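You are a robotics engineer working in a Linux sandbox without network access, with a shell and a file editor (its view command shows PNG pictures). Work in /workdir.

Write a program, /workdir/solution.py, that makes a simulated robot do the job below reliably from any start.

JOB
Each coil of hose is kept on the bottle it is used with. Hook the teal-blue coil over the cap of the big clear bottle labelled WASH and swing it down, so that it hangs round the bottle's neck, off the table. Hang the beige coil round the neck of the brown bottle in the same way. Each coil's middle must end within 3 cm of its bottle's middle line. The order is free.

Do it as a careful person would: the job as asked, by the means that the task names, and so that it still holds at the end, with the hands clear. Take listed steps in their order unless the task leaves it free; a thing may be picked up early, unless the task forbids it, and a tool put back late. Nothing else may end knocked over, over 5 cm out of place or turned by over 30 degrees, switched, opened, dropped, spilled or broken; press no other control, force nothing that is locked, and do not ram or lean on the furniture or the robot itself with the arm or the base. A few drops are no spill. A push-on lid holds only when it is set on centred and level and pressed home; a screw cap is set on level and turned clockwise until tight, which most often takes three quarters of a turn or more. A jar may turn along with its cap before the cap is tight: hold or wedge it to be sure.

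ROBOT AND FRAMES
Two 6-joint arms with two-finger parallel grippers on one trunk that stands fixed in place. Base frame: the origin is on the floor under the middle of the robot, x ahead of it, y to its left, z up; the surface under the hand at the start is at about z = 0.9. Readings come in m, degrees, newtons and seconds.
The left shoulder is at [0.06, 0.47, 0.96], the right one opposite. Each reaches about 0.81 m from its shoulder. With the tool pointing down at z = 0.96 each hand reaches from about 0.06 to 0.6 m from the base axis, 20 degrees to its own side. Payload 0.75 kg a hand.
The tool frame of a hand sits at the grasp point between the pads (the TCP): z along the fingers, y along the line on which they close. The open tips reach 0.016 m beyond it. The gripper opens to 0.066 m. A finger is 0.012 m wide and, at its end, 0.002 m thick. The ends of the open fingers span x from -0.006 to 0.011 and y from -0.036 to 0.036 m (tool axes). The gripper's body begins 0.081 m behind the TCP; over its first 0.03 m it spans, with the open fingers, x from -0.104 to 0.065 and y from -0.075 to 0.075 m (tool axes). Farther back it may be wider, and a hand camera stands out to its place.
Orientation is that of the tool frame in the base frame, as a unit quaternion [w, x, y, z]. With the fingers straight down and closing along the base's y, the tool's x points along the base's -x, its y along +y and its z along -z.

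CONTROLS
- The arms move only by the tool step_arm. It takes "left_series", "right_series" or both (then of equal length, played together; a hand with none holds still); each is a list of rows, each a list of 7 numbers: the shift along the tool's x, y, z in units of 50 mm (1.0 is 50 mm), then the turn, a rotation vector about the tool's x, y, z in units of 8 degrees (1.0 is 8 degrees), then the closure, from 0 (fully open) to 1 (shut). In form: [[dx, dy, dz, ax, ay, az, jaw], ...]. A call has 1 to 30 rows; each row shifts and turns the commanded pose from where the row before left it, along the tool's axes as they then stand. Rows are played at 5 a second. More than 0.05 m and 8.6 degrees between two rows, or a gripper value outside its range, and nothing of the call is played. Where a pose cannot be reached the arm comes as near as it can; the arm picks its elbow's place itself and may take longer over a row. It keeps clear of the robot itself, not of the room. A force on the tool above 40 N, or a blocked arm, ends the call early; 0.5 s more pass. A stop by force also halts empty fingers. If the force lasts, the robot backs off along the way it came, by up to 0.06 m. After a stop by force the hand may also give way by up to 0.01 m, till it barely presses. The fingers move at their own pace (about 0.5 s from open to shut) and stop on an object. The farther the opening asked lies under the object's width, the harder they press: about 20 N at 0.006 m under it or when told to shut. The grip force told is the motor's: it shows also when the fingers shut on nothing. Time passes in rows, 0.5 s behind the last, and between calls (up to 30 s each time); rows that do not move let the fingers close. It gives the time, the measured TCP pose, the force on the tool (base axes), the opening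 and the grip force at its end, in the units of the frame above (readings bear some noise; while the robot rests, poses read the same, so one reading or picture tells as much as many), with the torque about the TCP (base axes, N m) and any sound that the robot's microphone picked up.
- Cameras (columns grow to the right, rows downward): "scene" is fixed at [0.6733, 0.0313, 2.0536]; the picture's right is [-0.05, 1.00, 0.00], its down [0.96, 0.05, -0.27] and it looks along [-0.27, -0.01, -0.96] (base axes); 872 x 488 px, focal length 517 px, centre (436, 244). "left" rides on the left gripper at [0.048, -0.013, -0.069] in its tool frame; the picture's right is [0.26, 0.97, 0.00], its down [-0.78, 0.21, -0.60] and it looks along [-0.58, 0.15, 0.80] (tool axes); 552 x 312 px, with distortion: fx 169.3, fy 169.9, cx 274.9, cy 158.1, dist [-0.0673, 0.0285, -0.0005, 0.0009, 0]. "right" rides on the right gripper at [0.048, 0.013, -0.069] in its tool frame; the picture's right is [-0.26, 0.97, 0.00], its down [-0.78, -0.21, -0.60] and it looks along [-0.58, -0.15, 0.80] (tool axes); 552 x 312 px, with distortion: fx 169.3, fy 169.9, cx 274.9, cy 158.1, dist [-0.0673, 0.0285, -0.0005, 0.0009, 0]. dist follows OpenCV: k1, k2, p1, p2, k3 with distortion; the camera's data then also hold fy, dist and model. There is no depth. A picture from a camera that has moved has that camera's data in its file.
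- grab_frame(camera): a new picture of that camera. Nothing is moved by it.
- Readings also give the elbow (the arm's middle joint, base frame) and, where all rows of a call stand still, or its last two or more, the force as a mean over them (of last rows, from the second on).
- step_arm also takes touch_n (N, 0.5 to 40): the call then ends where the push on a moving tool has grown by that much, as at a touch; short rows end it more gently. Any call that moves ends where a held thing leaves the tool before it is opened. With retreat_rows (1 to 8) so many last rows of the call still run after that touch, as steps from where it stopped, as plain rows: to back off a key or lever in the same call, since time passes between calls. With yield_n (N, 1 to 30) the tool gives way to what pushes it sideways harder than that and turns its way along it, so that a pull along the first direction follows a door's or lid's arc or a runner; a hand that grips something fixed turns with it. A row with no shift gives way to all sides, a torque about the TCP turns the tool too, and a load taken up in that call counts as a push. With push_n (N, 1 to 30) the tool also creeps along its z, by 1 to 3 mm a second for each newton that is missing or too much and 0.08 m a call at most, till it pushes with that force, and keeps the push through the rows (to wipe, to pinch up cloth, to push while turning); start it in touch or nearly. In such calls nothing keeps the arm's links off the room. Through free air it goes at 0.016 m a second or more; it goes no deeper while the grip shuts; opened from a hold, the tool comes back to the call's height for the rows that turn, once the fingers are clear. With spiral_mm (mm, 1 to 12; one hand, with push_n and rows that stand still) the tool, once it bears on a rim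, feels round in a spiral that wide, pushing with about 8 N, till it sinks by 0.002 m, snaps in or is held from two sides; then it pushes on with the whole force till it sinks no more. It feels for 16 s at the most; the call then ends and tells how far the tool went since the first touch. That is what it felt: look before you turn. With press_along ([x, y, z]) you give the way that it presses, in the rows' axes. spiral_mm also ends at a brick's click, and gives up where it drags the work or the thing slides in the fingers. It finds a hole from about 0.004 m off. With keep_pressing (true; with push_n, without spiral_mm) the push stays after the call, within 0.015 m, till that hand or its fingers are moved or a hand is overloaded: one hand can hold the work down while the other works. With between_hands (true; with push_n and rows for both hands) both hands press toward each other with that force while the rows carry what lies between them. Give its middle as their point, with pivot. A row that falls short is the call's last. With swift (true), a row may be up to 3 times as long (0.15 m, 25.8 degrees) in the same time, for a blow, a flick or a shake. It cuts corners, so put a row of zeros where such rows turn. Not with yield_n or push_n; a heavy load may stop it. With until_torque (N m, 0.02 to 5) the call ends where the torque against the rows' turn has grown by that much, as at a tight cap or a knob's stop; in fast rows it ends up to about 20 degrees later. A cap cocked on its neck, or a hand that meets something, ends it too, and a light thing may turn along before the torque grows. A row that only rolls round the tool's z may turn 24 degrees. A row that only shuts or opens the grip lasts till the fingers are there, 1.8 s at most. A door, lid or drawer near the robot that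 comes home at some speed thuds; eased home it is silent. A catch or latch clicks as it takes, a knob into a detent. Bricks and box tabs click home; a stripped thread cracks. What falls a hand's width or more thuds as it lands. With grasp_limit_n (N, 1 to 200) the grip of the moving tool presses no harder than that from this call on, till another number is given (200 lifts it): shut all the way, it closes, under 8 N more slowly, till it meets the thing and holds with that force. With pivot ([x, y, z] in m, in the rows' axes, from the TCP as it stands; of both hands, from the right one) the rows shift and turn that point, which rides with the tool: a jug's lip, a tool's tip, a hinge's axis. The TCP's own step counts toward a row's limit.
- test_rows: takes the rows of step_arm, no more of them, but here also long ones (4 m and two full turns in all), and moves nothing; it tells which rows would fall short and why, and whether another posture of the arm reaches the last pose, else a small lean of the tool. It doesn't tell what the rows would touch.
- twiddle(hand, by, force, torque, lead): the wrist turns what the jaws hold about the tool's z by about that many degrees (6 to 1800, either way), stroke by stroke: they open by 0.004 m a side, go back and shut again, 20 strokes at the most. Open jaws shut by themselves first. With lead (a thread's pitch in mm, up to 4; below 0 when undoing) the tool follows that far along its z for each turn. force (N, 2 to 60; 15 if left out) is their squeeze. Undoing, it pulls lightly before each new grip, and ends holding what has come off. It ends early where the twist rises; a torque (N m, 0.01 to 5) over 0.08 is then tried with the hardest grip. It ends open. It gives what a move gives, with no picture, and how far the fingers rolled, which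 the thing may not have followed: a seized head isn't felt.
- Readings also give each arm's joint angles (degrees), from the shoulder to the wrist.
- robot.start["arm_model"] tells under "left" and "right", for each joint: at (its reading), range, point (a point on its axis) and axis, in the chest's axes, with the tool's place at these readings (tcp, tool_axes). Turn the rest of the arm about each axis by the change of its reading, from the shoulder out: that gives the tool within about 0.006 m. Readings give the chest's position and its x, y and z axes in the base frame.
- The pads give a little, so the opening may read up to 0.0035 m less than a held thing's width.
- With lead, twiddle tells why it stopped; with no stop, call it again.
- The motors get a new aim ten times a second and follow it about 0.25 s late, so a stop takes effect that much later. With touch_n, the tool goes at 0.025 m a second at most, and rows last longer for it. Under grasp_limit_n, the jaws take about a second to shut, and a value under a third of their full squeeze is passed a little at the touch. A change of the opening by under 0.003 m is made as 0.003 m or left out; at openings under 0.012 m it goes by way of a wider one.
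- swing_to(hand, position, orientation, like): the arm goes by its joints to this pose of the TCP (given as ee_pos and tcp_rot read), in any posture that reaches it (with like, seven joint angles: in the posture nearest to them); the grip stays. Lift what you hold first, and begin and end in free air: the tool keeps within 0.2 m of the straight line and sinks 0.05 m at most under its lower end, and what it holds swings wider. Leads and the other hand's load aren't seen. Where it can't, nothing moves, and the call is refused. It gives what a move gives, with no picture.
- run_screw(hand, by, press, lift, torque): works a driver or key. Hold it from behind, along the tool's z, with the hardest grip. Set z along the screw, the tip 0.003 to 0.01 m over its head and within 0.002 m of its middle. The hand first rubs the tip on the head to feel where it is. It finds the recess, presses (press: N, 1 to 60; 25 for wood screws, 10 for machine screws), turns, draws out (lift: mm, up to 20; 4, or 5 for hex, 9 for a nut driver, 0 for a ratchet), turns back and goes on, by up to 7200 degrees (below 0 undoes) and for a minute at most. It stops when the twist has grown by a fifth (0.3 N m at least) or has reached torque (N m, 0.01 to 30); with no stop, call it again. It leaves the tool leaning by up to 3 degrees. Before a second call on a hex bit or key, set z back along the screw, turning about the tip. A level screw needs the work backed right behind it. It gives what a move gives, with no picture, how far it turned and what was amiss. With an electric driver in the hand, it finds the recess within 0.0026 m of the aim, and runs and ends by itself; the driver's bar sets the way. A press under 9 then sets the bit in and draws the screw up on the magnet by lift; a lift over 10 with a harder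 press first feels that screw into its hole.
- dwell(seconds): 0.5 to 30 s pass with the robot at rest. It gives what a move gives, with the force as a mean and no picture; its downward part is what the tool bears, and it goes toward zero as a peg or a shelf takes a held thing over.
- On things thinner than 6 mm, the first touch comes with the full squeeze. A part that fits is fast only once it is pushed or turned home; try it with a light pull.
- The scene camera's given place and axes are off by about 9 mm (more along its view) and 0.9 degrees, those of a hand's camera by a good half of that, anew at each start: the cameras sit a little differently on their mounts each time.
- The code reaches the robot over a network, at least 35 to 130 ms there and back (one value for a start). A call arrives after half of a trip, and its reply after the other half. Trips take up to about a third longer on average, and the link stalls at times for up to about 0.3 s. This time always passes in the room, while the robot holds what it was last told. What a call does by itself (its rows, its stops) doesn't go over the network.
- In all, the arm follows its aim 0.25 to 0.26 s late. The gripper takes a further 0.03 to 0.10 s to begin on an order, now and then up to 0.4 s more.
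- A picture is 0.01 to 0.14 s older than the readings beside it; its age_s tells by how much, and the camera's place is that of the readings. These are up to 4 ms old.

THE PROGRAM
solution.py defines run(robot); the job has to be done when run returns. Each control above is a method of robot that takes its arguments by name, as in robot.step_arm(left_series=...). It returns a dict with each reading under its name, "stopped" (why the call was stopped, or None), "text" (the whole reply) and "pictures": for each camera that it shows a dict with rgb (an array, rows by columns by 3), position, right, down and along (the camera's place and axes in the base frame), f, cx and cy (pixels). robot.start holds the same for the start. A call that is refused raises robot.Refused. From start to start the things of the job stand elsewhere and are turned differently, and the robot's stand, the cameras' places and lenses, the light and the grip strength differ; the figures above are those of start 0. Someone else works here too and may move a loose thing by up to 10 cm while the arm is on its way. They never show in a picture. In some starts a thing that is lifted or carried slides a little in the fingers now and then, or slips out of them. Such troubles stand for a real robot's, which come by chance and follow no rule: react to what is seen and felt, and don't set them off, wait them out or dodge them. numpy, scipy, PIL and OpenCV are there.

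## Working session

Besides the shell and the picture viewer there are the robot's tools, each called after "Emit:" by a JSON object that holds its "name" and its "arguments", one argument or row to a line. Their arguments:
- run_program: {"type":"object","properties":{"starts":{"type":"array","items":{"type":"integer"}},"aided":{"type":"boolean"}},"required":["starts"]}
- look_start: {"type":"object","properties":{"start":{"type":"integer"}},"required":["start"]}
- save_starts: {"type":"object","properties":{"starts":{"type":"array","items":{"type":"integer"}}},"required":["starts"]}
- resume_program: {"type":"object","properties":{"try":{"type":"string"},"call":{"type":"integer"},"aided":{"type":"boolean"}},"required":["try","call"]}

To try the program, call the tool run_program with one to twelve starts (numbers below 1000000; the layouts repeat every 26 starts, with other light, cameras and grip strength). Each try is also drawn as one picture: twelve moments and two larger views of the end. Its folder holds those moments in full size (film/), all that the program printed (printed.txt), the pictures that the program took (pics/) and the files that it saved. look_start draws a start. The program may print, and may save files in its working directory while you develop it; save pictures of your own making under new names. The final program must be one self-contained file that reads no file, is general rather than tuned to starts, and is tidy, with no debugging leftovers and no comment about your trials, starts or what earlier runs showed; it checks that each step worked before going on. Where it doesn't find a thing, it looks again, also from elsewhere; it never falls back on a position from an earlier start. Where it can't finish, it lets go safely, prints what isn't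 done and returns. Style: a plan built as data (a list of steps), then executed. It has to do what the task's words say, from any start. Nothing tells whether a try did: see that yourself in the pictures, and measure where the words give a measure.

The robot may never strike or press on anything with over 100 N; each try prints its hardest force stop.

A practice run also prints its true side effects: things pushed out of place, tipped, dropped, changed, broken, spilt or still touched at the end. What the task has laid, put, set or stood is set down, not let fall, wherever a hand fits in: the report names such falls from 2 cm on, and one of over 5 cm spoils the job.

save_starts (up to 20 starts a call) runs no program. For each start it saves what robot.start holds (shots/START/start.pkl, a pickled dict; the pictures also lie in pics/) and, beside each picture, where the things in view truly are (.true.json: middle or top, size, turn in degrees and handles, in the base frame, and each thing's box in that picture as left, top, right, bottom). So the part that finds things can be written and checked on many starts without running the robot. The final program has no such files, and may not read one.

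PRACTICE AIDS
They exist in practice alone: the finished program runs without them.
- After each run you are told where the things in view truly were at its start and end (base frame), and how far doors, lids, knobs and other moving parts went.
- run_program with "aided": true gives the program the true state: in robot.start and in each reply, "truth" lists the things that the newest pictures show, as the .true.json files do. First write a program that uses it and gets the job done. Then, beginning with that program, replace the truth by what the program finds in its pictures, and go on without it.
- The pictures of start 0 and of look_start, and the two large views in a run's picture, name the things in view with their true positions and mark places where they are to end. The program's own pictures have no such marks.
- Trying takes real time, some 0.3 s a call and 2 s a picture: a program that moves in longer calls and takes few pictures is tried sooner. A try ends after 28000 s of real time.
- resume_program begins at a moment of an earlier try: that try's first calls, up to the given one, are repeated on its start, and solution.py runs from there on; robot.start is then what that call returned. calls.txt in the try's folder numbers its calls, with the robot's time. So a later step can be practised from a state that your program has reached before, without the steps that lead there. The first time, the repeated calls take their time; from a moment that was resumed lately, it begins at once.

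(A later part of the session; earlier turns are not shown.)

Emit:
{"name": "run_program", "arguments": {
  "starts": [3012,3013,3014,3015,3016,3017,3018,3019,3020,3021,3022,3023]
}}

```text
start 3012: the program ran to its end; ended at 143 s after 90 calls; force stops 0; side effects: none; picture: runs/033_start3012/film.png
truly, at the start (base frame, m): tied hose coil middle [0.555, 0.169, 0.913], turned -64.0 degrees; media bottle middle [0.367, 0.135, 1.004], turned 2.0 degrees; tied hose coil middle [0.499, -0.21, 0.913], turned -6.0 degrees; reagent bottle middle [0.461, -0.062, 1.01], turned -37.0 degrees; bottle cap middle [0.367, 0.135, 1.099], turned 2.0 degrees; beaker middle [0.614, 0.422, 0.94], turned -150.0 degrees; record sheet middle [0.475, 0.775, 0.9], its own corners [[0.572, 0.929, 0.9], [0.362, 0.918, 0.9], [0.378, 0.621, 0.9], [0.588, 0.632, 0.9]], 100% lying open; bottle cap middle [0.46, -0.062, 1.113], turned -37.0 degrees
truly, at the end (base frame, m): tied hose coil middle [0.374, 0.152, 1.046], turned -71.0 degrees; media bottle middle [0.369, 0.138, 1.004], turned 2.0 degrees; tied hose coil middle [0.447, -0.061, 1.058], turned -56.0 degrees; reagent bottle middle [0.461, -0.062, 1.01], turned -37.0 degrees; bottle cap middle [0.369, 0.138, 1.099], turned 2.0 degrees; beaker middle [0.614, 0.422, 0.94], turned -150.0 degrees; record sheet middle [0.475, 0.775, 0.9], its own corners [[0.572, 0.929, 0.9], [0.362, 0.918, 0.9], [0.378, 0.621, 0.9], [0.588, 0.632, 0.9]], 100% lying open; bottle cap middle [0.46, -0.062, 1.113], turned -37.0 degrees; retort stand middle [0.674, 0.452, 1.022], turned -90.0 degrees
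truly, parts that move: evaporator valve turns from 0 (shut) to 180 (open) degrees: 180 at the start, 180 to 180 on the way, 180 at the end; coater valve turns from 0 (shut) to 180 (open) degrees: 180 at the start, 180 to 180 on the way, 180 at the end; purge valve turns from 0 (shut) to 180 (open) degrees: 180 at the start, 180 to 180 on the way, 180 at the end; upper stand clamp slides from 0 (shut) to 60 (open) mm: -0 at the start, -0 to -0 on the way, -0 at the end; lower stand clamp slides from -70 (shut) to 10 (open) mm: -0 at the start, -0 to -0 on the way, -0 at the end
Done: the teal-blue coil hangs on the WASH bottle, 15 mm from its middle line.
Done: the beige coil hangs on the brown bottle, 14 mm from its middle line.

start 3013: the program ran to its end; ended at 131 s after 85 calls; force stops 0; side effects: none; picture: runs/033_start3013/film.png
truly, at the start (base frame, m): tied hose coil middle [0.661, 0.157, 0.913], turned 3.0 degrees; media bottle middle [0.421, 0.105, 1.004], turned -178.0 degrees; tied hose coil middle [0.524, -0.298, 0.913], turned -44.0 degrees; reagent bottle middle [0.558, -0.131, 1.01], turned 62.0 degrees; bottle cap middle [0.421, 0.105, 1.099], turned -178.0 degrees; record sheet middle [0.525, 0.675, 0.9], its own corners [[0.622, 0.829, 0.9], [0.412, 0.818, 0.9], [0.428, 0.521, 0.9], [0.638, 0.532, 0.9]], 100% lying open; pen middle [0.5, 0.741, 0.906], turned -170.0 degrees; bottle cap middle [0.558, -0.132, 1.113], turned 62.0 degrees
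truly, at the end (base frame, m): tied hose coil middle [0.407, 0.103, 1.044], turned -28.0 degrees; media bottle middle [0.421, 0.105, 1.004], turned -178.0 degrees; tied hose coil middle [0.544, -0.125, 1.057], turned -106.0 degrees; reagent bottle middle [0.558, -0.131, 1.01], turned 62.0 degrees; bottle cap middle [0.421, 0.105, 1.099], turned -178.0 degrees; record sheet middle [0.525, 0.675, 0.9], its own corners [[0.622, 0.829, 0.9], [0.412, 0.818, 0.9], [0.428, 0.521, 0.9], [0.638, 0.532, 0.9]], 100% lying open; pen middle [0.5, 0.741, 0.906], turned -170.0 degrees; bottle cap middle [0.558, -0.132, 1.113], turned 62.0 degrees
truly, parts that move: evaporator valve turns from 0 (shut) to 180 (open) degrees: 180 at the start, 180 to 180 on the way, 180 at the end; purge valve turns from 0 (shut) to 180 (open) degrees: 180 at the start, 180 to 180 on the way, 180 at the end; coater valve turns from 0 (shut) to 180 (open) degrees: 180 at the start, 180 to 180 on the way, 180 at the end; upper stand clamp slides from 0 (shut) to 60 (open) mm: -0 at the start, -0 to -0 on the way, -0 at the end; lower stand clamp slides from -70 (shut) to 10 (open) mm: -0 at the start, -0 to -0 on the way, -0 at the end
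Done: the teal-blue coil hangs on the WASH bottle, 15 mm from its middle line.
Done: the beige coil hangs on the brown bottle, 17 mm from its middle line.

start 3014: the program ran to its end; ended at 135 s after 89 calls; force stops 0; side effects: none; picture: runs/033_start3014/film.png
truly, at the start (base frame, m): tied hose coil middle [0.643, 0.13, 0.913], turned -94.0 degrees; media bottle middle [0.417, 0.143, 1.004], turned 100.0 degrees; tied hose coil middle [0.521, -0.199, 0.913], turned -96.0 degrees; reagent bottle middle [0.438, -0.042, 1.01], turned -87.0 degrees; bottle cap middle [0.417, 0.143, 1.099], turned 100.0 degrees; beaker middle [0.614, 0.372, 0.94], turned -150.0 degrees; record sheet middle [0.475, 0.725, 0.9], its own corners [[0.572, 0.879, 0.9], [0.362, 0.868, 0.9], [0.378, 0.571, 0.9], [0.588, 0.582, 0.9]], 100% lying open; pen middle [0.45, 0.791, 0.906], turned -170.0 degrees; bottle cap middle [0.438, -0.041, 1.113], turned -87.0 degrees
truly, at the end (base frame, m): tied hose coil middle [0.4, 0.138, 1.044], turned -100.0 degrees; media bottle middle [0.413, 0.142, 1.004], turned 100.0 degrees; tied hose coil middle [0.422, -0.045, 1.057], turned -55.0 degrees; reagent bottle middle [0.438, -0.042, 1.01], turned -87.0 degrees; bottle cap middle [0.413, 0.142, 1.099], turned 100.0 degrees; beaker middle [0.614, 0.372, 0.94], turned -150.0 degrees; record sheet middle [0.475, 0.725, 0.9], its own corners [[0.572, 0.879, 0.9], [0.362, 0.868, 0.9], [0.378, 0.571, 0.9], [0.588, 0.582, 0.9]], 100% lying open; pen middle [0.45, 0.791, 0.906], turned -170.0 degrees; bottle cap middle [0.438, -0.041, 1.113], turned -87.0 degrees
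truly, parts that move: evaporator valve turns from 0 (shut) to 180 (open) degrees: 180 at the start, 180 to 180 on the way, 180 at the end; purge valve turns from 0 (shut) to 180 (open) degrees: 180 at the start, 180 to 180 on the way, 180 at the end; coater valve turns from 0 (shut) to 180 (open) degrees: 180 at the start, 180 to 180 on the way, 180 at the end; upper stand clamp slides from 0 (shut) to 60 (open) mm: -0 at the start, -0 to -0 on the way, -0 at the end; lower stand clamp slides from -70 (shut) to 10 (open) mm: -0 at the start, -0 to -0 on the way, -0 at the end
hook: the right arm cannot reach the next pose
Done: the teal-blue coil hangs on the WASH bottle, 14 mm from its middle line.
Done: the beige coil hangs on the brown bottle, 15 mm from its middle line.

start 3015: the program ran to its end; ended at 136 s after 91 calls; force stops 0; side effects: none; picture: runs/033_start3015/film.png
truly, at the start (base frame, m): tied hose coil middle [0.513, 0.117, 0.913], turned -69.0 degrees; media bottle middle [0.335, 0.055, 1.004], turned 6.0 degrees; tied hose coil middle [0.469, -0.3, 0.913], turned 22.0 degrees; reagent bottle middle [0.305, -0.197, 1.01], turned 74.0 degrees; bottle cap middle [0.305, -0.198, 1.113], turned 74.0 degrees; record sheet middle [0.425, 0.675, 0.9], its own corners [[0.522, 0.829, 0.9], [0.312, 0.818, 0.9], [0.328, 0.521, 0.9], [0.538, 0.532, 0.9]], 100% lying open; beaker middle [0.564, 0.322, 0.94], turned -150.0 degrees; pen middle [0.4, 0.741, 0.906], turned -170.0 degrees; paper towel middle [0.631, 0.528, 0.922], its own corners [[0.578, 0.488, 0.9], [0.584, 0.46, 0.947], [0.691, 0.581, 0.942], [0.686, 0.595, 0.908]], 24% lying open; note sheet middle [0.62, -0.47, 0.9], its own corners [[0.51, -0.404,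 0.9], [0.52, -0.551, 0.9], [0.73, -0.536, 0.9], [0.72, -0.389, 0.9]], 100% lying open; bottle cap middle [0.335, 0.055, 1.099], turned 6.0 degrees; sample cup middle [0.655, 0.475, 0.923], turned -90.0 degrees; retort stand middle [0.624, 0.352, 1.022], turned -90.0 degrees; upper stand clamp middle [0.704, 0.345, 1.075], slid to -0.0 (shut 0.0, open 0.06); funnel cap middle [0.642, 0.585, 0.909], turned -90.0 degrees; lower stand clamp middle [0.704, 0.345, 1.025], slid to -0.0 (shut -0.07, open 0.01)
truly, at the end (base frame, m): tied hose coil middle [0.326, 0.057, 1.045], turned -68.0 degrees; media bottle middle [0.335, 0.055, 1.004], turned 6.0 degrees; tied hose coil middle [0.32, -0.192, 1.057], turned 81.0 degrees; reagent bottle middle [0.305, -0.197, 1.01], turned 74.0 degrees; bottle cap middle [0.305, -0.198, 1.113], turned 74.0 degrees; record sheet middle [0.425, 0.675, 0.9], its own corners [[0.522, 0.829, 0.9], [0.312, 0.818, 0.9], [0.328, 0.521, 0.9], [0.538, 0.532, 0.9]], 100% lying open; beaker middle [0.564, 0.322, 0.94], turned -150.0 degrees; paper towel middle [0.631, 0.528, 0.922], its own corners [[0.578, 0.488, 0.9], [0.584, 0.46, 0.947], [0.691, 0.581, 0.942], [0.686, 0.595, 0.908]], 24% lying open; note sheet middle [0.62, -0.47, 0.9], its own corners [[0.51, -0.404, 0.9], [0.52, -0.551, 0.9], [0.73, -0.536, 0.9], [0.72, -0.389, 0.9]], 100% lying open; bottle cap middle [0.335, 0.055, 1.099], turned 6.0 degrees; sample cup middle [0.655, 0.475, 0.923], turned -90.0 degrees; retort stand middle [0.624, 0.352, 1.022], turned -90.0 degrees; upper stand clamp middle [0.704, 0.345, 1.075], slid to -0.0 (shut 0.0, open 0.06); funnel cap middle [0.642, 0.585, 0.909], turned -90.0 degrees; lower stand clamp middle [0.704, 0.345, 1.025], slid to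 -0.0 (shut -0.07, open 0.01)
truly, parts that move: upper stand clamp slides from 0 (shut) to 60 (open) mm: -0 at the start, -0 to -0 on the way, -0 at the end; lower stand clamp slides from -70 (shut) to 10 (open) mm: -0 at the start, -0 to -0 on the way, -0 at the end
Done: the teal-blue coil hangs on the WASH bottle, 9 mm from its middle line.
Done: the beige coil hangs on the brown bottle, 15 mm from its middle line.

start 3016: the program ran to its end; ended at 202 s after 125 calls; force stops 0; side effects: none; picture: runs/033_start3016/film.png
truly, at the start (base frame, m): tied hose coil middle [0.692, 0.076, 0.913], turned 153.0 degrees; media bottle middle [0.37, -0.04, 1.004], turned 12.0 degrees; tied hose coil middle [0.535, -0.319, 0.913], turned 0.0 degrees; reagent bottle middle [0.398, -0.209, 1.01], turned 76.0 degrees; bottle cap middle [0.398, -0.21, 1.113], turned 76.0 degrees; record sheet middle [0.475, 0.625, 0.9], its own corners [[0.572, 0.779, 0.9], [0.362, 0.768, 0.9], [0.378, 0.471, 0.9], [0.588, 0.482, 0.9]], 100% lying open; beaker middle [0.614, 0.272, 0.94], turned -150.0 degrees; bottle cap middle [0.37, -0.04, 1.099], turned 12.0 degrees; paper towel middle [0.681, 0.478, 0.922], its own corners [[0.628, 0.438, 0.9], [0.634, 0.41, 0.947], [0.741, 0.531, 0.942], [0.736, 0.545, 0.908]], 24% lying open
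truly, at the end (base frame, m): tied hose coil middle [0.355, -0.044, 1.044], turned 162.0 degrees; media bottle middle [0.365, -0.039, 1.004], turned 11.0 degrees; tied hose coil middle [0.414, -0.208, 1.057], turned 47.0 degrees; reagent bottle middle [0.399, -0.208, 1.01], turned 75.0 degrees; bottle cap middle [0.399, -0.208, 1.113], turned 75.0 degrees; record sheet middle [0.475, 0.625, 0.9], its own corners [[0.572, 0.779, 0.9], [0.362, 0.768, 0.9], [0.378, 0.471, 0.9], [0.588, 0.482, 0.9]], 100% lying open; beaker middle [0.614, 0.272, 0.94], turned -150.0 degrees; bottle cap middle [0.365, -0.039, 1.099], turned 11.0 degrees; paper towel middle [0.681, 0.478, 0.922], its own corners [[0.628, 0.438, 0.9], [0.634, 0.41, 0.947], [0.741, 0.531, 0.942], [0.736, 0.545, 0.908]], 24% lying open
truly, parts that move: evaporator valve turns from 0 (shut) to 180 (open) degrees: 180 at the start, 180 to 180 on the way, 180 at the end; coater valve turns from 0 (shut) to 180 (open) degrees: 180 at the start, 180 to 180 on the way, 180 at the end; purge valve turns from 0 (shut) to 180 (open) degrees: 180 at the start, 180 to 180 on the way, 180 at the end; upper stand clamp slides from 0 (shut) to 60 (open) mm: -0 at the start, -0 to -0 on the way, -0 at the end; lower stand clamp slides from -70 (shut) to 10 (open) mm: -0 at the start, -0 to -0 on the way, -0 at the end
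lift: the teal-blue coil has to be laid in a better place and taken anew
Done: the teal-blue coil hangs on the WASH bottle, 11 mm from its middle line.
Done: the beige coil hangs on the brown bottle, 16 mm from its middle line.

start 3017: the program ran to its end; ended at 139 s after 90 calls; force stops 0; side effects: none; picture: runs/033_start3017/film.png
truly, at the start (base frame, m): tied hose coil middle [0.678, 0.167, 0.913], turned 36.0 degrees; media bottle middle [0.422, 0.094, 1.004], turned -22.0 degrees; tied hose coil middle [0.543, -0.144, 0.913], turned -92.0 degrees; reagent bottle middle [0.407, -0.063, 1.01], turned 168.0 degrees; beaker middle [0.614, 0.422, 0.94], turned -150.0 degrees; bottle cap middle [0.422, 0.094, 1.099], turned -22.0 degrees; bottle cap middle [0.408, -0.063, 1.113], turned 168.0 degrees; record sheet middle [0.475, 0.775, 0.9], its own corners [[0.572, 0.929, 0.9], [0.362, 0.918, 0.9], [0.378, 0.621, 0.9], [0.588, 0.632, 0.9]], 100% lying open
truly, at the end (base frame, m): tied hose coil middle [0.407, 0.089, 1.048], turned 16.0 degrees; media bottle middle [0.421, 0.094, 1.004], turned -21.0 degrees; tied hose coil middle [0.392, -0.066, 1.056], turned -87.0 degrees; reagent bottle middle [0.407, -0.063, 1.01], turned 168.0 degrees; beaker middle [0.614, 0.422, 0.94], turned -150.0 degrees; bottle cap middle [0.421, 0.094, 1.099], turned -21.0 degrees; bottle cap middle [0.408, -0.063, 1.113], turned 168.0 degrees; record sheet middle [0.475, 0.775, 0.9], its own corners [[0.572, 0.929, 0.9], [0.362, 0.918, 0.9], [0.378, 0.621, 0.9], [0.588, 0.632, 0.9]], 100% lying open
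truly, parts that move: coater valve turns from 0 (shut) to 180 (open) degrees: 180 at the start, 180 to 180 on the way, 180 at the end; evaporator valve turns from 0 (shut) to 180 (open) degrees: 180 at the start, 180 to 180 on the way, 180 at the end; purge valve turns from 0 (shut) to 180 (open) degrees: 180 at the start, 180 to 180 on the way, 180 at the end; upper stand clamp slides from 0 (shut) to 60 (open) mm: -0 at the start, -0 to -0 on the way, -0 at the end; lower stand clamp slides from -70 (shut) to 10 (open) mm: -0 at the start, -0 to -0 on the way, -0 at the end; gas panel regulator turns from 0 (shut) to 270 (open) degrees: 0 at the start, 0 to 0 on the way, 0 at the end
Done: the teal-blue coil hangs on the WASH bottle, 16 mm from its middle line.
Done: the beige coil hangs on the brown bottle, 14 mm from its middle line.

start 3018: the program ran to its end; ended at 132 s after 77 calls; force stops 0; side effects: none; picture: runs/033_start3018/film.png
truly, at the start (base frame, m): tied hose coil middle [0.614, 0.189, 0.913], turned 121.0 degrees; media bottle middle [0.295, 0.13, 1.004], turned 107.0 degrees; tied hose coil middle [0.47, -0.266, 0.913], turned -155.0 degrees; reagent bottle middle [0.32, -0.186, 1.01], turned 1.0 degrees; bottle cap middle [0.319, -0.186, 1.113], turned 1.0 degrees; bottle cap middle [0.295, 0.13, 1.099], turned 107.0 degrees; record sheet middle [0.425, 0.675, 0.9], its own corners [[0.522, 0.829, 0.9], [0.312, 0.818, 0.9], [0.328, 0.521, 0.9], [0.538, 0.532, 0.9]], 100% lying open; beaker middle [0.564, 0.322, 0.94], turned -150.0 degrees; pen middle [0.4, 0.741, 0.906], turned -170.0 degrees; note sheet middle [0.62, -0.47, 0.9], its own corners [[0.51, -0.404, 0.9], [0.52, -0.551, 0.9], [0.73, -0.536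, 0.9], [0.72, -0.389, 0.9]], 100% lying open; paper towel middle [0.631, 0.528, 0.922], its own corners [[0.578, 0.488, 0.9], [0.584, 0.46, 0.947], [0.691, 0.581, 0.942], [0.686, 0.595, 0.908]], 24% lying open; sample cup middle [0.655, 0.475, 0.923], turned -90.0 degrees; retort stand middle [0.624, 0.352, 1.022], turned -90.0 degrees; upper stand clamp middle [0.704, 0.345, 1.075], slid to -0.0 (shut 0.0, open 0.06); funnel cap middle [0.642, 0.585, 0.909], turned -90.0 degrees; lower stand clamp middle [0.704, 0.345, 1.025], slid to -0.0 (shut -0.07, open 0.01)
truly, at the end (base frame, m): tied hose coil middle [0.28, 0.13, 1.045], turned 83.0 degrees; media bottle middle [0.294, 0.13, 1.004], turned 107.0 degrees; tied hose coil middle [0.331, -0.192, 1.058], turned -135.0 degrees; reagent bottle middle [0.32, -0.186, 1.01], turned 1.0 degrees; bottle cap middle [0.319, -0.186, 1.113], turned 1.0 degrees; bottle cap middle [0.294, 0.13, 1.099], turned 107.0 degrees; record sheet middle [0.425, 0.675, 0.9], its own corners [[0.522, 0.829, 0.9], [0.312, 0.818, 0.9], [0.328, 0.521, 0.9], [0.538, 0.532, 0.9]], 100% lying open; beaker middle [0.564, 0.322, 0.94], turned -150.0 degrees; pen middle [0.4, 0.741, 0.906], turned -170.0 degrees; note sheet middle [0.62, -0.47, 0.9], its own corners [[0.51, -0.404, 0.9], [0.52, -0.551, 0.9], [0.73, -0.536, 0.9], [0.72, -0.389, 0.9]], 100% lying open; paper towel middle [0.631, 0.528, 0.922], its own corners [[0.578, 0.488, 0.9], [0.584, 0.46, 0.947], [0.691, 0.581, 0.942], [0.686, 0.595, 0.908]], 24% lying open; sample cup middle [0.655, 0.475, 0.923], turned -90.0 degrees; retort stand middle [0.624, 0.352, 1.022], turned -90.0 degrees; upper stand clamp middle [0.704, 0.345, 1.075], slid to -0.0 (shut 0.0, open 0.06); funnel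 cap middle [0.642, 0.585, 0.909], turned -90.0 degrees; lower stand clamp middle [0.704, 0.345, 1.025], slid to -0.0 (shut -0.07, open 0.01)
truly, parts that move: upper stand clamp slides from 0 (shut) to 60 (open) mm: -0 at the start, -0 to -0 on the way, -0 at the end; lower stand clamp slides from -70 (shut) to 10 (open) mm: -0 at the start, -0 to -0 on the way, -0 at the end; evaporator valve turns from 0 (shut) to 180 (open) degrees: 180 at the start, 180 to 180 on the way, 180 at the end; purge valve turns from 0 (shut) to 180 (open) degrees: 180 at the start, 180 to 180 on the way, 180 at the end; coater valve turns from 0 (shut) to 180 (open) degrees: 180 at the start, 180 to 180 on the way, 180 at the end; earth leakage switch test button slides from 0 (shut) to 3 (open) mm: -0 at the start, -0 to -0 on the way, -0 at the end
Done: the teal-blue coil hangs on the WASH bottle, 13 mm from its middle line.
Done: the beige coil hangs on the brown bottle, 13 mm from its middle line.

start 3019: the program ran to its end; ended at 144 s after 94 calls; force stops 0; side effects: none; picture: runs/033_start3019/film.png
truly, at the start (base frame, m): tied hose coil middle [0.645, 0.189, 0.913], turned -101.0 degrees; media bottle middle [0.452, 0.184, 1.004], turned 150.0 degrees; tied hose coil middle [0.558, -0.239, 0.913], turned 140.0 degrees; reagent bottle middle [0.434, 0.004, 1.01], turned 22.0 degrees; bottle cap middle [0.452, 0.184, 1.099], turned 150.0 degrees; record sheet middle [0.525, 0.725, 0.9], its own corners [[0.622, 0.879, 0.9], [0.412, 0.868, 0.9], [0.428, 0.571, 0.9], [0.638, 0.582, 0.9]], 100% lying open; beaker middle [0.664, 0.372, 0.94], turned -150.0 degrees
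truly, at the end (base frame, m): tied hose coil middle [0.441, 0.182, 1.046], turned -88.0 degrees; media bottle middle [0.454, 0.182, 1.004], turned 150.0 degrees; tied hose coil middle [0.433, -0.003, 1.056], turned -127.0 degrees; reagent bottle middle [0.431, 0.006, 1.01], turned 25.0 degrees; bottle cap middle [0.454, 0.182, 1.099], turned 150.0 degrees; record sheet middle [0.525, 0.725, 0.9], its own corners [[0.622, 0.879, 0.9], [0.412, 0.868, 0.9], [0.428, 0.571, 0.9], [0.638, 0.582, 0.9]], 100% lying open; beaker middle [0.664, 0.372, 0.94], turned -150.0 degrees
truly, parts that move: evaporator valve turns from 0 (shut) to 180 (open) degrees: 180 at the start, 180 to 180 on the way, 180 at the end; purge valve turns from 0 (shut) to 180 (open) degrees: 180 at the start, 180 to 180 on the way, 180 at the end; coater valve turns from 0 (shut) to 180 (open) degrees: 180 at the start, 180 to 180 on the way, 180 at the end; upper stand clamp slides from 0 (shut) to 60 (open) mm: -0 at the start, -0 to -0 on the way, -0 at the end; lower stand clamp slides from -70 (shut) to 10 (open) mm: -0 at the start, -0 to -0 on the way, -0 at the end
Done: the teal-blue coil hangs on the WASH bottle, 13 mm from its middle line.
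Done: the beige coil hangs on the brown bottle, 8 mm from its middle line.

start 3020: the program ran to its end; ended at 142 s after 91 calls; force stops 0; side effects: none; picture: runs/033_start3020/film.png
truly, at the start (base frame, m): tied hose coil middle [0.609, 0.238, 0.913], turned -29.0 degrees; media bottle middle [0.349, 0.085, 1.004], turned 129.0 degrees; tied hose coil middle [0.494, -0.187, 0.913], turned -174.0 degrees; reagent bottle middle [0.348, -0.172, 1.01], turned 22.0 degrees; bottle cap middle [0.347, -0.172, 1.113], turned 22.0 degrees; beaker middle [0.564, 0.372, 0.94], turned -150.0 degrees; record sheet middle [0.425, 0.725, 0.9], its own corners [[0.522, 0.879, 0.9], [0.312, 0.868, 0.9], [0.328, 0.571, 0.9], [0.538, 0.582, 0.9]], 100% lying open; bottle cap middle [0.349, 0.085, 1.099], turned 129.0 degrees; note sheet middle [0.62, -0.42, 0.9], its own corners [[0.51, -0.354, 0.9], [0.52, -0.501, 0.9], [0.73, -0.486, 0.9], [0.72, -0.339, 0.9]], 100% lying open; retort stand middle [0.624, 0.402, 1.022], turned -90.0 degrees; upper stand clamp middle [0.704, 0.395, 1.075], slid to -0.0 (shut 0.0, open 0.06); pen middle [0.4, 0.791, 0.906], turned -170.0 degrees; paper towel middle [0.631, 0.578, 0.922], its own corners [[0.578, 0.538, 0.9], [0.584, 0.51, 0.947], [0.691, 0.631, 0.942], [0.686, 0.645, 0.908]], 24% lying open; sample cup middle [0.655, 0.525, 0.923], turned -90.0 degrees; lower stand clamp middle [0.704, 0.395, 1.025], slid to -0.0 (shut -0.07, open 0.01)
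truly, at the end (base frame, m): tied hose coil middle [0.342, 0.07, 1.048], turned -46.0 degrees; media bottle middle [0.35, 0.082, 1.004], turned 128.0 degrees; tied hose coil middle [0.359, -0.175, 1.057], turned -151.0 degrees; reagent bottle middle [0.348, -0.172, 1.01], turned 22.0 degrees; bottle cap middle [0.347, -0.172, 1.113], turned 22.0 degrees; beaker middle [0.564, 0.372, 0.94], turned -150.0 degrees; record sheet middle [0.425, 0.725, 0.9], its own corners [[0.522, 0.879, 0.9], [0.312, 0.868, 0.9], [0.328, 0.571, 0.9], [0.538, 0.582, 0.9]], 100% lying open; bottle cap middle [0.35, 0.082, 1.099], turned 128.0 degrees; retort stand middle [0.624, 0.402, 1.022], turned -90.0 degrees; note sheet middle [0.62, -0.42, 0.9], its own corners [[0.51, -0.354, 0.9], [0.52, -0.501, 0.9], [0.73, -0.486, 0.9], [0.72, -0.339, 0.9]], 100% lying open; upper stand clamp middle [0.704, 0.395, 1.075], slid to -0.0 (shut 0.0, open 0.06); pen middle [0.4, 0.791, 0.906], turned -170.0 degrees; paper towel middle [0.631, 0.578, 0.922], its own corners [[0.578, 0.538, 0.9], [0.584, 0.51, 0.947], [0.691, 0.631, 0.942], [0.686, 0.645, 0.908]], 24% lying open; sample cup middle [0.655, 0.525, 0.923], turned -90.0 degrees; lower stand clamp middle [0.704, 0.395, 1.025], slid to -0.0 (shut -0.07, open 0.01)
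truly, parts that move: upper stand clamp slides from 0 (shut) to 60 (open) mm: -0 at the start, -0 to -0 on the way, -0 at the end; lower stand clamp slides from -70 (shut) to 10 (open) mm: -0 at the start, -0 to -0 on the way, -0 at the end; evaporator valve turns from 0 (shut) to 180 (open) degrees: 180 at the start, 180 to 180 on the way, 180 at the end; coater valve turns from 0 (shut) to 180 (open) degrees: 180 at the start, 180 to 180 on the way, 180 at the end; purge valve turns from 0 (shut) to 180 (open) degrees: 180 at the start, 180 to 180 on the way, 180 at the end; earth leakage switch test button slides from 0 (shut) to 3 (open) mm: -0 at the start, -0 to -0 on the way, -0 at the end
Done: the teal-blue coil hangs on the WASH bottle, 15 mm from its middle line.
Done: the beige coil hangs on the brown bottle, 13 mm from its middle line.

start 3021: the program ran to its end; ended at 133 s after 85 calls; force stops 0; side effects: none; picture: runs/033_start3021/film.png
truly, at the start (base frame, m): tied hose coil middle [0.514, 0.201, 0.913], turned -173.0 degrees; media bottle middle [0.344, 0.111, 1.004], turned -62.0 degrees; tied hose coil middle [0.445, -0.228, 0.913], turned 152.0 degrees; reagent bottle middle [0.422, -0.064, 1.01], turned -25.0 degrees; beaker middle [0.564, 0.372, 0.94], turned -150.0 degrees; bottle cap middle [0.344, 0.111, 1.099], turned -62.0 degrees; record sheet middle [0.425, 0.725, 0.9], its own corners [[0.522, 0.879, 0.9], [0.312, 0.868, 0.9], [0.328, 0.571, 0.9], [0.538, 0.582, 0.9]], 100% lying open; note sheet middle [0.62, -0.42, 0.9], its own corners [[0.51, -0.354, 0.9], [0.52, -0.501, 0.9], [0.73, -0.486, 0.9], [0.72, -0.339, 0.9]], 100% lying open; retort stand middle [0.624, 0.402, 1.022], turned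 -90.0 degrees; upper stand clamp middle [0.704, 0.395, 1.075], slid to -0.0 (shut 0.0, open 0.06); paper towel middle [0.631, 0.578, 0.922], its own corners [[0.578, 0.538, 0.9], [0.584, 0.51, 0.947], [0.691, 0.631, 0.942], [0.686, 0.645, 0.908]], 24% lying open; pen middle [0.4, 0.791, 0.906], turned -170.0 degrees; bottle cap middle [0.421, -0.064, 1.113], turned -25.0 degrees; sample cup middle [0.655, 0.525, 0.923], turned -90.0 degrees; lower stand clamp middle [0.704, 0.395, 1.025], slid to -0.0 (shut -0.07, open 0.01)
truly, at the end (base frame, m): tied hose coil middle [0.331, 0.113, 1.044], turned -176.0 degrees; media bottle middle [0.343, 0.112, 1.004], turned -62.0 degrees; tied hose coil middle [0.408, -0.063, 1.056], turned 168.0 degrees; reagent bottle middle [0.422, -0.064, 1.01], turned -25.0 degrees; beaker middle [0.564, 0.372, 0.94], turned -150.0 degrees; bottle cap middle [0.343, 0.112, 1.099], turned -62.0 degrees; record sheet middle [0.425, 0.725, 0.9], its own corners [[0.522, 0.879, 0.9], [0.312, 0.868, 0.9], [0.328, 0.571, 0.9], [0.538, 0.582, 0.9]], 100% lying open; note sheet middle [0.62, -0.42, 0.9], its own corners [[0.51, -0.354, 0.9], [0.52, -0.501, 0.9], [0.73, -0.486, 0.9], [0.72, -0.339, 0.9]], 100% lying open; retort stand middle [0.624, 0.402, 1.022], turned -90.0 degrees; upper stand clamp middle [0.704, 0.395, 1.075], slid to -0.0 (shut 0.0, open 0.06); paper towel middle [0.631, 0.578, 0.922], its own corners [[0.578, 0.538, 0.9], [0.584, 0.51, 0.947], [0.691, 0.631, 0.942], [0.686, 0.645, 0.908]], 24% lying open; bottle cap middle [0.421, -0.064, 1.113], turned -25.0 degrees; sample cup middle [0.655, 0.525, 0.923], turned -90.0 degrees; lower stand clamp middle [0.704, 0.395, 1.025], slid to -0.0 (shut -0.07, open 0.01)
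truly, parts that move: upper stand clamp slides from 0 (shut) to 60 (open) mm: -0 at the start, -0 to -0 on the way, -0 at the end; lower stand clamp slides from -70 (shut) to 10 (open) mm: -0 at the start, -0 to -0 on the way, -0 at the end; evaporator valve turns from 0 (shut) to 180 (open) degrees: 180 at the start, 180 to 180 on the way, 180 at the end; purge valve turns from 0 (shut) to 180 (open) degrees: 180 at the start, 180 to 180 on the way, 180 at the end; coater valve turns from 0 (shut) to 180 (open) degrees: 180 at the start, 180 to 180 on the way, 180 at the end
Done: the teal-blue coil hangs on the WASH bottle, 9 mm from its middle line.
Done: the beige coil hangs on the brown bottle, 11 mm from its middle line.

start 3022: the program ran to its end; ended at 168 s after 99 calls; force stops 0; side effects: none; picture: runs/033_start3022/film.png
truly, at the start (base frame, m): tied hose coil middle [0.61, 0.12, 0.913], turned -68.0 degrees; media bottle middle [0.433, 0.259, 1.004], turned 9.0 degrees; tied hose coil middle [0.477, -0.175, 0.913], turned -4.0 degrees; reagent bottle middle [0.44, -0.017, 1.01], turned 153.0 degrees; bottle cap middle [0.433, 0.259, 1.099], turned 9.0 degrees; beaker middle [0.614, 0.422, 0.94], turned -150.0 degrees; record sheet middle [0.475, 0.775, 0.9], its own corners [[0.572, 0.929, 0.9], [0.362, 0.918, 0.9], [0.378, 0.621, 0.9], [0.588, 0.632, 0.9]], 100% lying open
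truly, at the end (base frame, m): tied hose coil middle [0.429, 0.274, 1.045], turned -102.0 degrees; media bottle middle [0.433, 0.259, 1.004], turned 9.0 degrees; tied hose coil middle [0.445, -0.031, 1.056], turned -70.0 degrees; reagent bottle middle [0.44, -0.017, 1.01], turned 154.0 degrees; bottle cap middle [0.433, 0.259, 1.099], turned 9.0 degrees; beaker middle [0.614, 0.422, 0.94], turned -150.0 degrees; record sheet middle [0.475, 0.775, 0.9], its own corners [[0.572, 0.929, 0.9], [0.362, 0.918, 0.9], [0.378, 0.621, 0.9], [0.588, 0.632, 0.9]], 100% lying open
truly, parts that move: coater valve turns from 0 (shut) to 180 (open) degrees: 180 at the start, 180 to 180 on the way, 180 at the end; evaporator valve turns from 0 (shut) to 180 (open) degrees: 180 at the start, 180 to 180 on the way, 180 at the end; purge valve turns from 0 (shut) to 180 (open) degrees: 180 at the start, 180 to 180 on the way, 180 at the end; upper stand clamp slides from 0 (shut) to 60 (open) mm: -0 at the start, -0 to -0 on the way, -0 at the end; lower stand clamp slides from -70 (shut) to 10 (open) mm: -0 at the start, -0 to -0 on the way, -0 at the end
lift: the beige coil does not show in the hand
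Done: the teal-blue coil hangs on the WASH bottle, 16 mm from its middle line.
Done: the beige coil hangs on the brown bottle, 14 mm from its middle line.

start 3023: the program ran to its end; ended at 140 s after 88 calls; force stops 0; side effects: none; picture: runs/033_start3023/film.png
truly, at the start (base frame, m): tied hose coil middle [0.582, 0.19, 0.913], turned 32.0 degrees; media bottle middle [0.33, 0.123, 1.004], turned -109.0 degrees; tied hose coil middle [0.488, -0.071, 0.913], turned 3.0 degrees; reagent bottle middle [0.343, -0.194, 1.01], turned 149.0 degrees; bottle cap middle [0.344, -0.194, 1.113], turned 149.0 degrees; bottle cap middle [0.33, 0.123, 1.099], turned -109.0 degrees; beaker middle [0.564, 0.372, 0.94], turned -150.0 degrees; record sheet middle [0.425, 0.725, 0.9], its own corners [[0.522, 0.879, 0.9], [0.312, 0.868, 0.9], [0.328, 0.571, 0.9], [0.538, 0.582, 0.9]], 100% lying open; note sheet middle [0.62, -0.42, 0.9], its own corners [[0.51, -0.354, 0.9], [0.52, -0.501, 0.9], [0.73, -0.486, 0.9], [0.72, -0.339, 0.9]], 100% lying open; retort stand middle [0.624, 0.402, 1.022], turned -90.0 degrees; upper stand clamp middle [0.704, 0.395, 1.075], slid to -0.0 (shut 0.0, open 0.06); pen middle [0.4, 0.791, 0.906], turned -170.0 degrees; paper towel middle [0.631, 0.578, 0.922], its own corners [[0.578, 0.538, 0.9], [0.584, 0.51, 0.947], [0.691, 0.631, 0.942], [0.686, 0.645, 0.908]], 24% lying open; sample cup middle [0.655, 0.525, 0.923], turned -90.0 degrees; lower stand clamp middle [0.704, 0.395, 1.025], slid to -0.0 (shut -0.07, open 0.01)
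truly, at the end (base frame, m): tied hose coil middle [0.316, 0.12, 1.045], turned 2.0 degrees; media bottle middle [0.33, 0.123, 1.004], turned -109.0 degrees; tied hose coil middle [0.357, -0.191, 1.058], turned 27.0 degrees; reagent bottle middle [0.343, -0.192, 1.01], turned 148.0 degrees; bottle cap middle [0.344, -0.193, 1.113], turned 148.0 degrees; bottle cap middle [0.33, 0.123, 1.099], turned -109.0 degrees; beaker middle [0.564, 0.372, 0.94], turned -150.0 degrees; record sheet middle [0.425, 0.725, 0.9], its own corners [[0.522, 0.879, 0.9], [0.312, 0.868, 0.9], [0.328, 0.571, 0.9], [0.538, 0.582, 0.9]], 100% lying open; note sheet middle [0.62, -0.42, 0.9], its own corners [[0.51, -0.354, 0.9], [0.52, -0.501, 0.9], [0.73, -0.486, 0.9], [0.72, -0.339, 0.9]], 100% lying open; retort stand middle [0.624, 0.402, 1.022], turned -90.0 degrees; pen middle [0.4, 0.791, 0.906], turned -170.0 degrees; upper stand clamp middle [0.704, 0.395, 1.075], slid to -0.0 (shut 0.0, open 0.06); paper towel middle [0.631, 0.578, 0.922], its own corners [[0.578, 0.538, 0.9], [0.584, 0.51, 0.947], [0.691, 0.631, 0.942], [0.686, 0.645, 0.908]], 24% lying open; sample cup middle [0.655, 0.525, 0.923], turned -90.0 degrees; lower stand clamp middle [0.704, 0.395, 1.025], slid to -0.0 (shut -0.07, open 0.01)
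truly, parts that move: upper stand clamp slides from 0 (shut) to 60 (open) mm: -0 at the start, -0 to -0 on the way, -0 at the end; lower stand clamp slides from -70 (shut) to 10 (open) mm: -0 at the start, -0 to -0 on the way, -0 at the end; evaporator valve turns from 0 (shut) to 180 (open) degrees: 180 at the start, 180 to 180 on the way, 180 at the end; coater valve turns from 0 (shut) to 180 (open) degrees: 180 at the start, 180 to 180 on the way, 180 at the end; purge valve turns from 0 (shut) to 180 (open) degrees: 180 at the start, 180 to 180 on the way, 180 at the end; earth leakage switch test button slides from 0 (shut) to 3 (open) mm: -0 at the start, -0 to -0 on the way, -0 at the end
Done: the teal-blue coil hangs on the WASH bottle, 16 mm from its middle line.
Done: the beige coil hangs on the brown bottle, 14 mm from its middle line.
```

```bash
cd /workdir && cat runs/033_start3022/calls.txt | cut -c1-120 | tr '\n' ';'; echo; ls runs/033_start3022/pics/*.png | xargs -n1 basename | tr '\n' ' '; grep -n "does not show in the hand" -B40 -A25 solution.py | sed -n 1,140p
```

```text
1 0.2 s grab_frame;2 3.8 s step_arm;3 3.8 s grab_frame;4 3.9 s grab_frame;5 6.0 s step_arm;6 12.0 s step_arm;7 12.9 s step_arm;8 13.9 s step_arm;9 14.0 s grab_frame;10 17.8 s step_arm;11 18.8 s step_arm;12 18.9 s grab_frame;13 19.0 s grab_frame;14 21.1 s step_arm;15 22.1 s step_arm;16 23.3 s step_arm;17 24.3 s step_arm;18 24.3 s grab_frame;19 24.4 s grab_frame;20 26.6 s step_arm;21 27.7 s step_arm;22 28.9 s step_arm;23 29.9 s step_arm;24 31.3 s step_arm;25 33.0 s step_arm;26 34.2 s step_arm;27 35.4 s step_arm;28 35.5 s grab_frame;29 35.6 s grab_frame;30 41.6 s step_arm;31 42.5 s step_arm;32 42.6 s grab_frame;33 42.9 s grab_frame;34 45.9 s step_arm;35 46.0 s grab_frame;36 46.2 s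 grab_frame;37 48.5 s step_arm;38 51.0 s step_arm;39 52.0 s step_arm;40 52.1 s grab_frame;41 52.4 s grab_frame;42 58.6 s step_arm;43 60.0 s step_arm;44 65.8 s step_arm;45 73.7 s step_arm;46 75.6 s step_arm;47 75.6 s grab_frame;48 76.5 s grab_frame;49 79.3 s step_arm;50 85.3 s step_arm;51 86.2 s step_arm;52 87.2 s step_arm;53 87.3 s grab_frame;54 91.1 s step_arm;55 92.1 s step_arm;56 92.2 s grab_frame;57 92.8 s grab_frame;58 94.8 s step_arm;59 94.8 s grab_frame;60 95.0 s grab_frame;61 97.0 s step_arm;62 98.0 s step_arm;63 98.9 s step_arm;64 100.1 s step_arm;65 101.1 s step_arm;66 102.2 s step_arm;67 103.2 s step_arm;68 104.6 s step_arm;69 106.2 s step_arm;70 107.3 s step_arm;71 107.4 s grab_frame;72 113.1 s step_arm;73 113.1 s grab_frame;74 115.3 s step_arm;75 115.4 s grab_frame;76 115.7 s grab_frame;77 124.6 s step_arm;78 131.2 s step_arm;79 132.2 s step_arm;80 133.2 s step_arm;81 133.3 s grab_frame;82 133.6 s grab_frame;83 135.5 s step_arm;84 136.4 s step_arm;85 137.4 s step_arm;86 140.0 s step_arm;87 140.1 s grab_frame;88 140.4 s grab_frame;89 146.0 s step_arm;90 147.2 s step_arm;91 148.5 s step_arm;92 153.5 s step_arm;93 154.7 s step_arm;94 162.9 s step_arm;95 165.7 s step_arm;96 166.7 s step_arm;97 166.8 s grab_frame;98 167.4 s grab_frame;99 168.0 s grab_frame;
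000_left.png 000_right.png 000_scene.png 001_scene.png 003_left.png 004_scene.png 010_scene.png 013_left.png 014_scene.png 020_left.png 021_scene.png 032_left.png 033_scene.png 037_left.png 038_scene.png 040_left.png 041_scene.png 046_left.png 047_scene.png 056_scene.png 057_scene.png 063_scene.png 066_right.png 067_scene.png 069_right.png 070_scene.png 083_right.png 086_scene.png 088_right.png 089_scene.png 096_right.png 097_scene.png 102_right.png 103_scene.png 114_scene.png 115_scene.png 116_scene.png 955-        cells = np.stack(np.indices(self.clutter.shape), -1) * CLUTTER_CELL + CLUTTER_CORNER
956-        taken = view.sample(self.strange, view.project(np.insert(cells, 2, BENCH_Z, axis=2)))
957-        self.clutter = cv2.GaussianBlur(cv2.dilate(taken, np.ones((3, 3))), (0, 0), 1)
958-
959-    def clutter_at(self, places):
960-        cells = (places[..., :2] - CLUTTER_CORNER) / CLUTTER_CELL
961-        return map_coordinates(self.clutter, np.moveaxis(cells, -1, 0), order=1)
962-
963-    def hazard(self, arm, joints, opening, held=None, near=()):
964-        """The cost of how close postures come to things (to those in `near` they are meant to),
965-        to the fittings over the back of the bench and, with a held coil, to its front edge."""
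966-        centres, radii = arm.balls(joints, opening, held)
967-        height = centres[..., 2] - radii - BENCH_Z
968-        fingers, others = np.split(height, [FINGER_POINTS], -1)
969-        cost = squeeze(np.minimum(fingers.min(-1) + 0.018, others.min(-1)), 0.02)
970-        for thing, pose in self.poses.items():
971-            gap = (thing.distance((centres - pose.p) @ pose.R) - radii).min(-1)
972-            cost += squeeze(gap, 0.008 if thing in near else 0.035)
973-        cost += 10 * (self.clutter_at(centres) * ramp(height, CLUTTER_HEIGHT, 0)).max(-1) ** 2
974-        beyond = np.maximum(centres[..., 0] + radii - max(self.back, OPEN_DEPTH), 0) * ramp(height + 2 * radii, 0.06, 0.11)
975-        cost += (beyond.max(-1) / 0.012) ** 2
976-        if held is not None:
977-            cost += (np.maximum(self.front - (arm.tool_at(joints) @ held).p[..., 0], 0) / 0.025) ** 2
978-        return cost
979-
980-    def ill_luck(self, tools):
981-        """The cost of trying again what has failed."""
982-        return sum(3 * np.exp(-np.sum((tools.p - bad.p) ** 2, -1) / 0.06 ** 2 - 4 * np.sum((tools.R - bad.R) ** 2, (-1, -2)))
983-                   for bad in self.mishaps)
984-
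985-
986-def measure_in_hand(arm, view):
987-    """Find how the coil sits in the fingers. Gives the angle by which it has slipped."""
988-    coil, before, pinch = arm.load, arm.tool @ arm.held, arm.tool @ Pose(PINCH)
989-    view.hidden = arm.sight(arm.opening).hidden
990-    turns = turn(grid(np.arange(-42, 43, 7), np.arange(-28, 29, 7), np.arange(-21, 22, 7)) * DEG)
991-    best = best_move(view, coil, before, turns_about(pinch.p, before.R @ turns @ before.R.T))
992-    seen = max((fit(view, coil, pose, GRIP_SLACK) for pose in (before, best)), key=lambda sighting: sighting.score)
993-    at_wall = (seen.pose.inverse() @ pinch).p
994-    if seen.support < 0.4 or seen.count < 40 or coil.distance(at_wall) > 0.015:
995:        raise Setback(f"the {coil.name} does not show in the hand")
996-    now = seen.pose @ Pose(np.zeros(3), about(2, np.arctan2(at_wall[1], at_wall[0])))
997-    arm.hold(coil, arm.tool.inverse() @ now)
998-    view.hide_coil(now)
999-    return angle_between(before, now)
1000-
1001-
1002-# ---------------------------------------------------------------- choosing poses and paths
1003-
1004-GRASP_OPENING, GRIP_OPENING, RELEASE_GAIN = 0.04, 0.015, 0.008
1005-TIP_GAP = 0.003     # between the fingertips and the bench at a grasp
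1006-HOVER = 0.05        # height over the grasp from which the hand goes straight down
1007-LIFT = 0.025        # and to which it lifts the coil straight up
1008-JOINT_EASE = np.array([15, 15, 22, 15, 25, 14]) * DEG
1009-# Grips as side, pitch and splay. Only with the hand's camera uppermost does it see a held coil well.
1010-HANGING_GRIPS = grid([-1, 1], [0, 15, 24, 32, 39], [0]) * [1, DEG, DEG]
1011-FETCHING_GRIPS = grid([-1, 1], [-48, -40, -30, -15, 0, 15, 30, 39], [0, 10, 20, 30]) * [1, DEG, DEG]
1012-OVER, HOOKED, SWINGING, SEATED = range(4)
1013-
1014-
1015-def strain(joints):
1016-    """The cost of a posture near the ends of the joints' ranges."""
1017-    spare = np.minimum(joints - JOINT_LOW, JOINT_HIGH - joints)
1018-    return np.sum(4 * np.maximum(1 - spare / JOINT_EASE, 0) ** 2 + 100 * (spare < 0), -1) + 0.15 * joints[..., 3] ** 2
1019-
1020-
--
1223-# ---------------------------------------------------------------- the job
1224-
1225-LOOKOUTS = np.array([(15, 0, 70, 0, 85, 0), (55, 0, 70, 0, 85, 0), (45, -8, 76, 0, 108, 0)]) * DEG  # of the right arm
1226-TRIES_IN_A_GRIP, SETBACKS_FOR_A_COIL, TRIES_TO_WIND_UP = 4, 14, 4
1227-
1228-
1229-class Job:
1230-    """The steps. Each takes the coil and its bottle, and raises Setback if it has not worked."""
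1231-
1232-    def __init__(self, robot):
1233-        self.arms = [Arm(robot, side) for side in ("left", "right")]
1234-        self.room = Room(robot, self.arms)
1235-        self.arm = self.arms[0]
1236-        self.gauged = set()     # the bottles that an empty hand's camera has measured
1237-        self.grasp = self.swing = None
1238-        self.way_in = []
1239-        self.tries_left = 0     # at hanging the coil in its present grip
1240-
1241-    def _travel(self, joints, near=(), stay_high=False):
1242-        legs = route(self.room, self.arm, self.arm.joints, joints, near)
1243-        self.arm.move(np.vstack(legs[:2] if stay_high else legs))
1244-
1245-    def _use(self, arm):
1246-        if arm is not self.arm:
1247-            self.park()
1248-            self.arm = arm
1249-
1250-    def _check_room(self, anchor=None):
1251-        if changed := self.room.survey(anchor):
1252-            raise Setback(f"the {changed[0].name} is no longer where it was")
1253-
1254-    def _measure(self, thing):
1255-        """Place the thing by the empty hand's camera, and bring the scene camera into line with that."""
1256-        arm, room = self.arm, self.room
1257-        before, seen = room.poses[thing], room.sight(thing, arm.view())
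1258-        pose = seen and standing(thing, seen, 0.025)
1259-        if thing in COILS and seen:
1260-            pose = arm.level(seen, thing.rest) if pose else aloft(seen)
1261-        if pose is None:
1262-            room.lose(thing)
1263:            raise Setback(f"the {thing.name} does not show in the hand's camera")
1264-        room.place(thing, pose)
1265-        self._check_room(thing)
1266-        if length(pose.p - before.p) > 0.05:
1267-            raise Setback(f"the {thing.name} is no longer where it was")
1268-
1269-    def _line_up(self, bottle, needed):
1270-        """Measure the held coil, and the bottle against it: by the scene camera where that sees both,
1271-        else by the hand's. Gives the angle by which the coil has slipped."""
1272-        room, view = self.room, self.arm.view()
1273-        slip = measure_in_hand(self.arm, view)
1274-        self._check_room()
1275-        if room.aimed and bottle in room.in_view:
1276-            return slip
1277-        before, seen = room.poses[bottle], room.sight(bottle, view)
1278-        pose = seen and standing(bottle, seen, 0.025)
1279-        if pose is None:
1280-            if bottle not in room.in_view and (needed or view.rules_out(bottle, before)):
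1281-                room.lose(bottle)
1282-                raise Setback(f"the {bottle.name} does not show under the coil")
1283-        elif not (room.aimed and bottle in room.overseen and length(pose.p - before.p) < 0.012):
1284-            if room.correct(bottle, pose):
1285-                raise Setback(f"the {bottle.name} is no longer where it was")
1286-        return slip
1287-
1288-    def _clear(self, tool, opening, near):
```

View /workdir/runs/033_start3022/film.png

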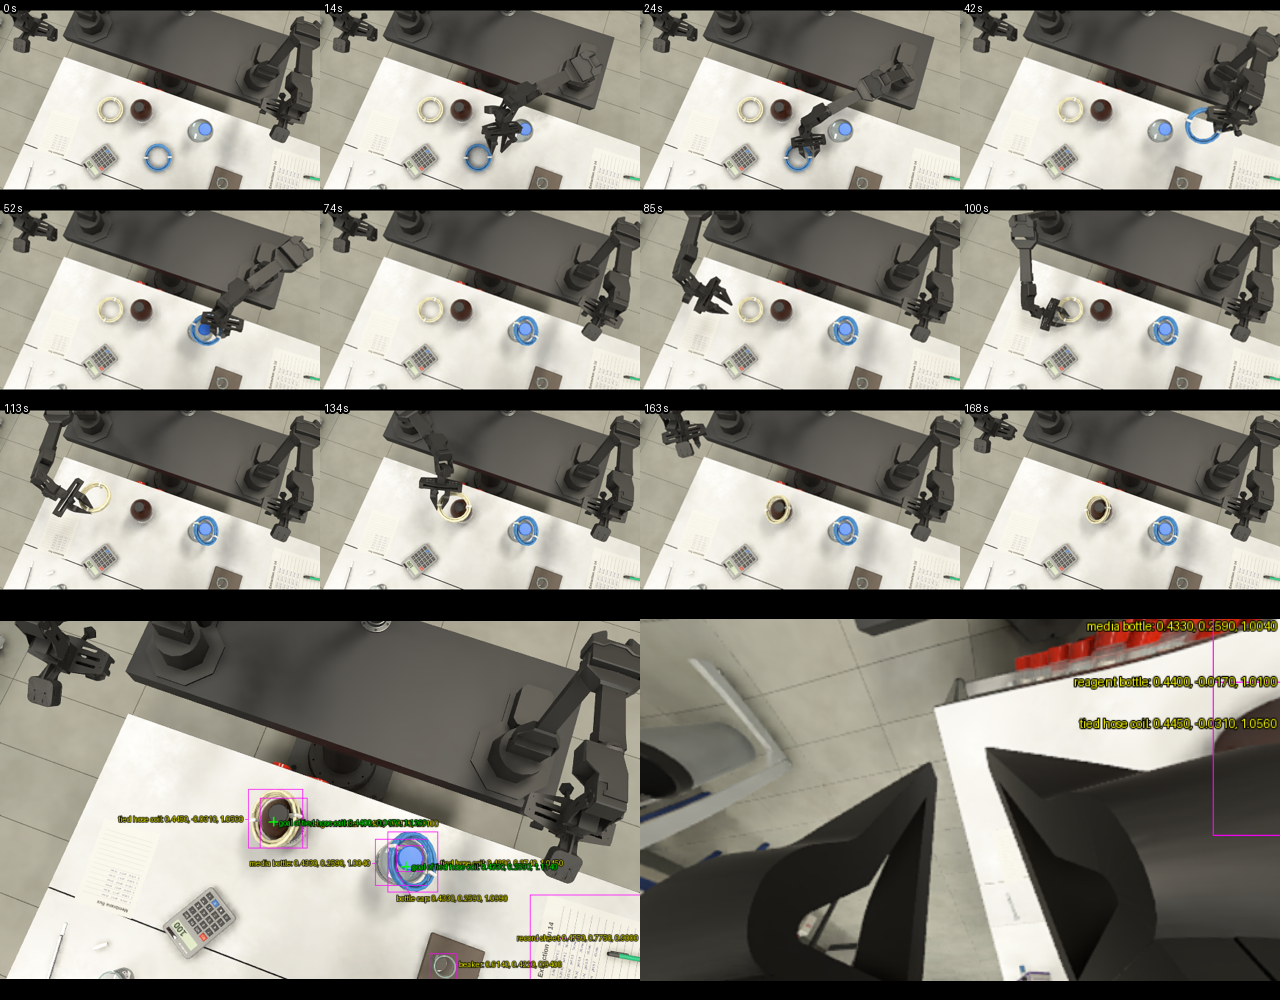

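```bash
cd /workdir && python - <<'E'
import cv2, numpy as np
d='runs/033_start3022/pics/'
ims=[cv2.imread(d+n) for n in ['069_right.png','083_right.png','088_right.png','096_right.png']]
cv2.imwrite('tmp/v3022.png',np.vstack([np.hstack(ims[:2]),np.hstack(ims[2:])]))
import glob
ims=[]
for s in range(3012,3024):
    f=sorted(glob.glob(f'runs/033_start{s}/film/11_*.png'))
    im=cv2.imread(f[0]); im=cv2.resize(im,(480,int(480*im.shape[0]/im.shape[1])))
    cv2.putText(im,str(s),(5,20),0,0.7,(0,0,255),2); ims.append(im)
cv2.imwrite('tmp/end_3012.png',np.vstack([np.hstack(ims[i:i+4]) for i in range(0,12,4)]))
E
```

```text
(no output)
```

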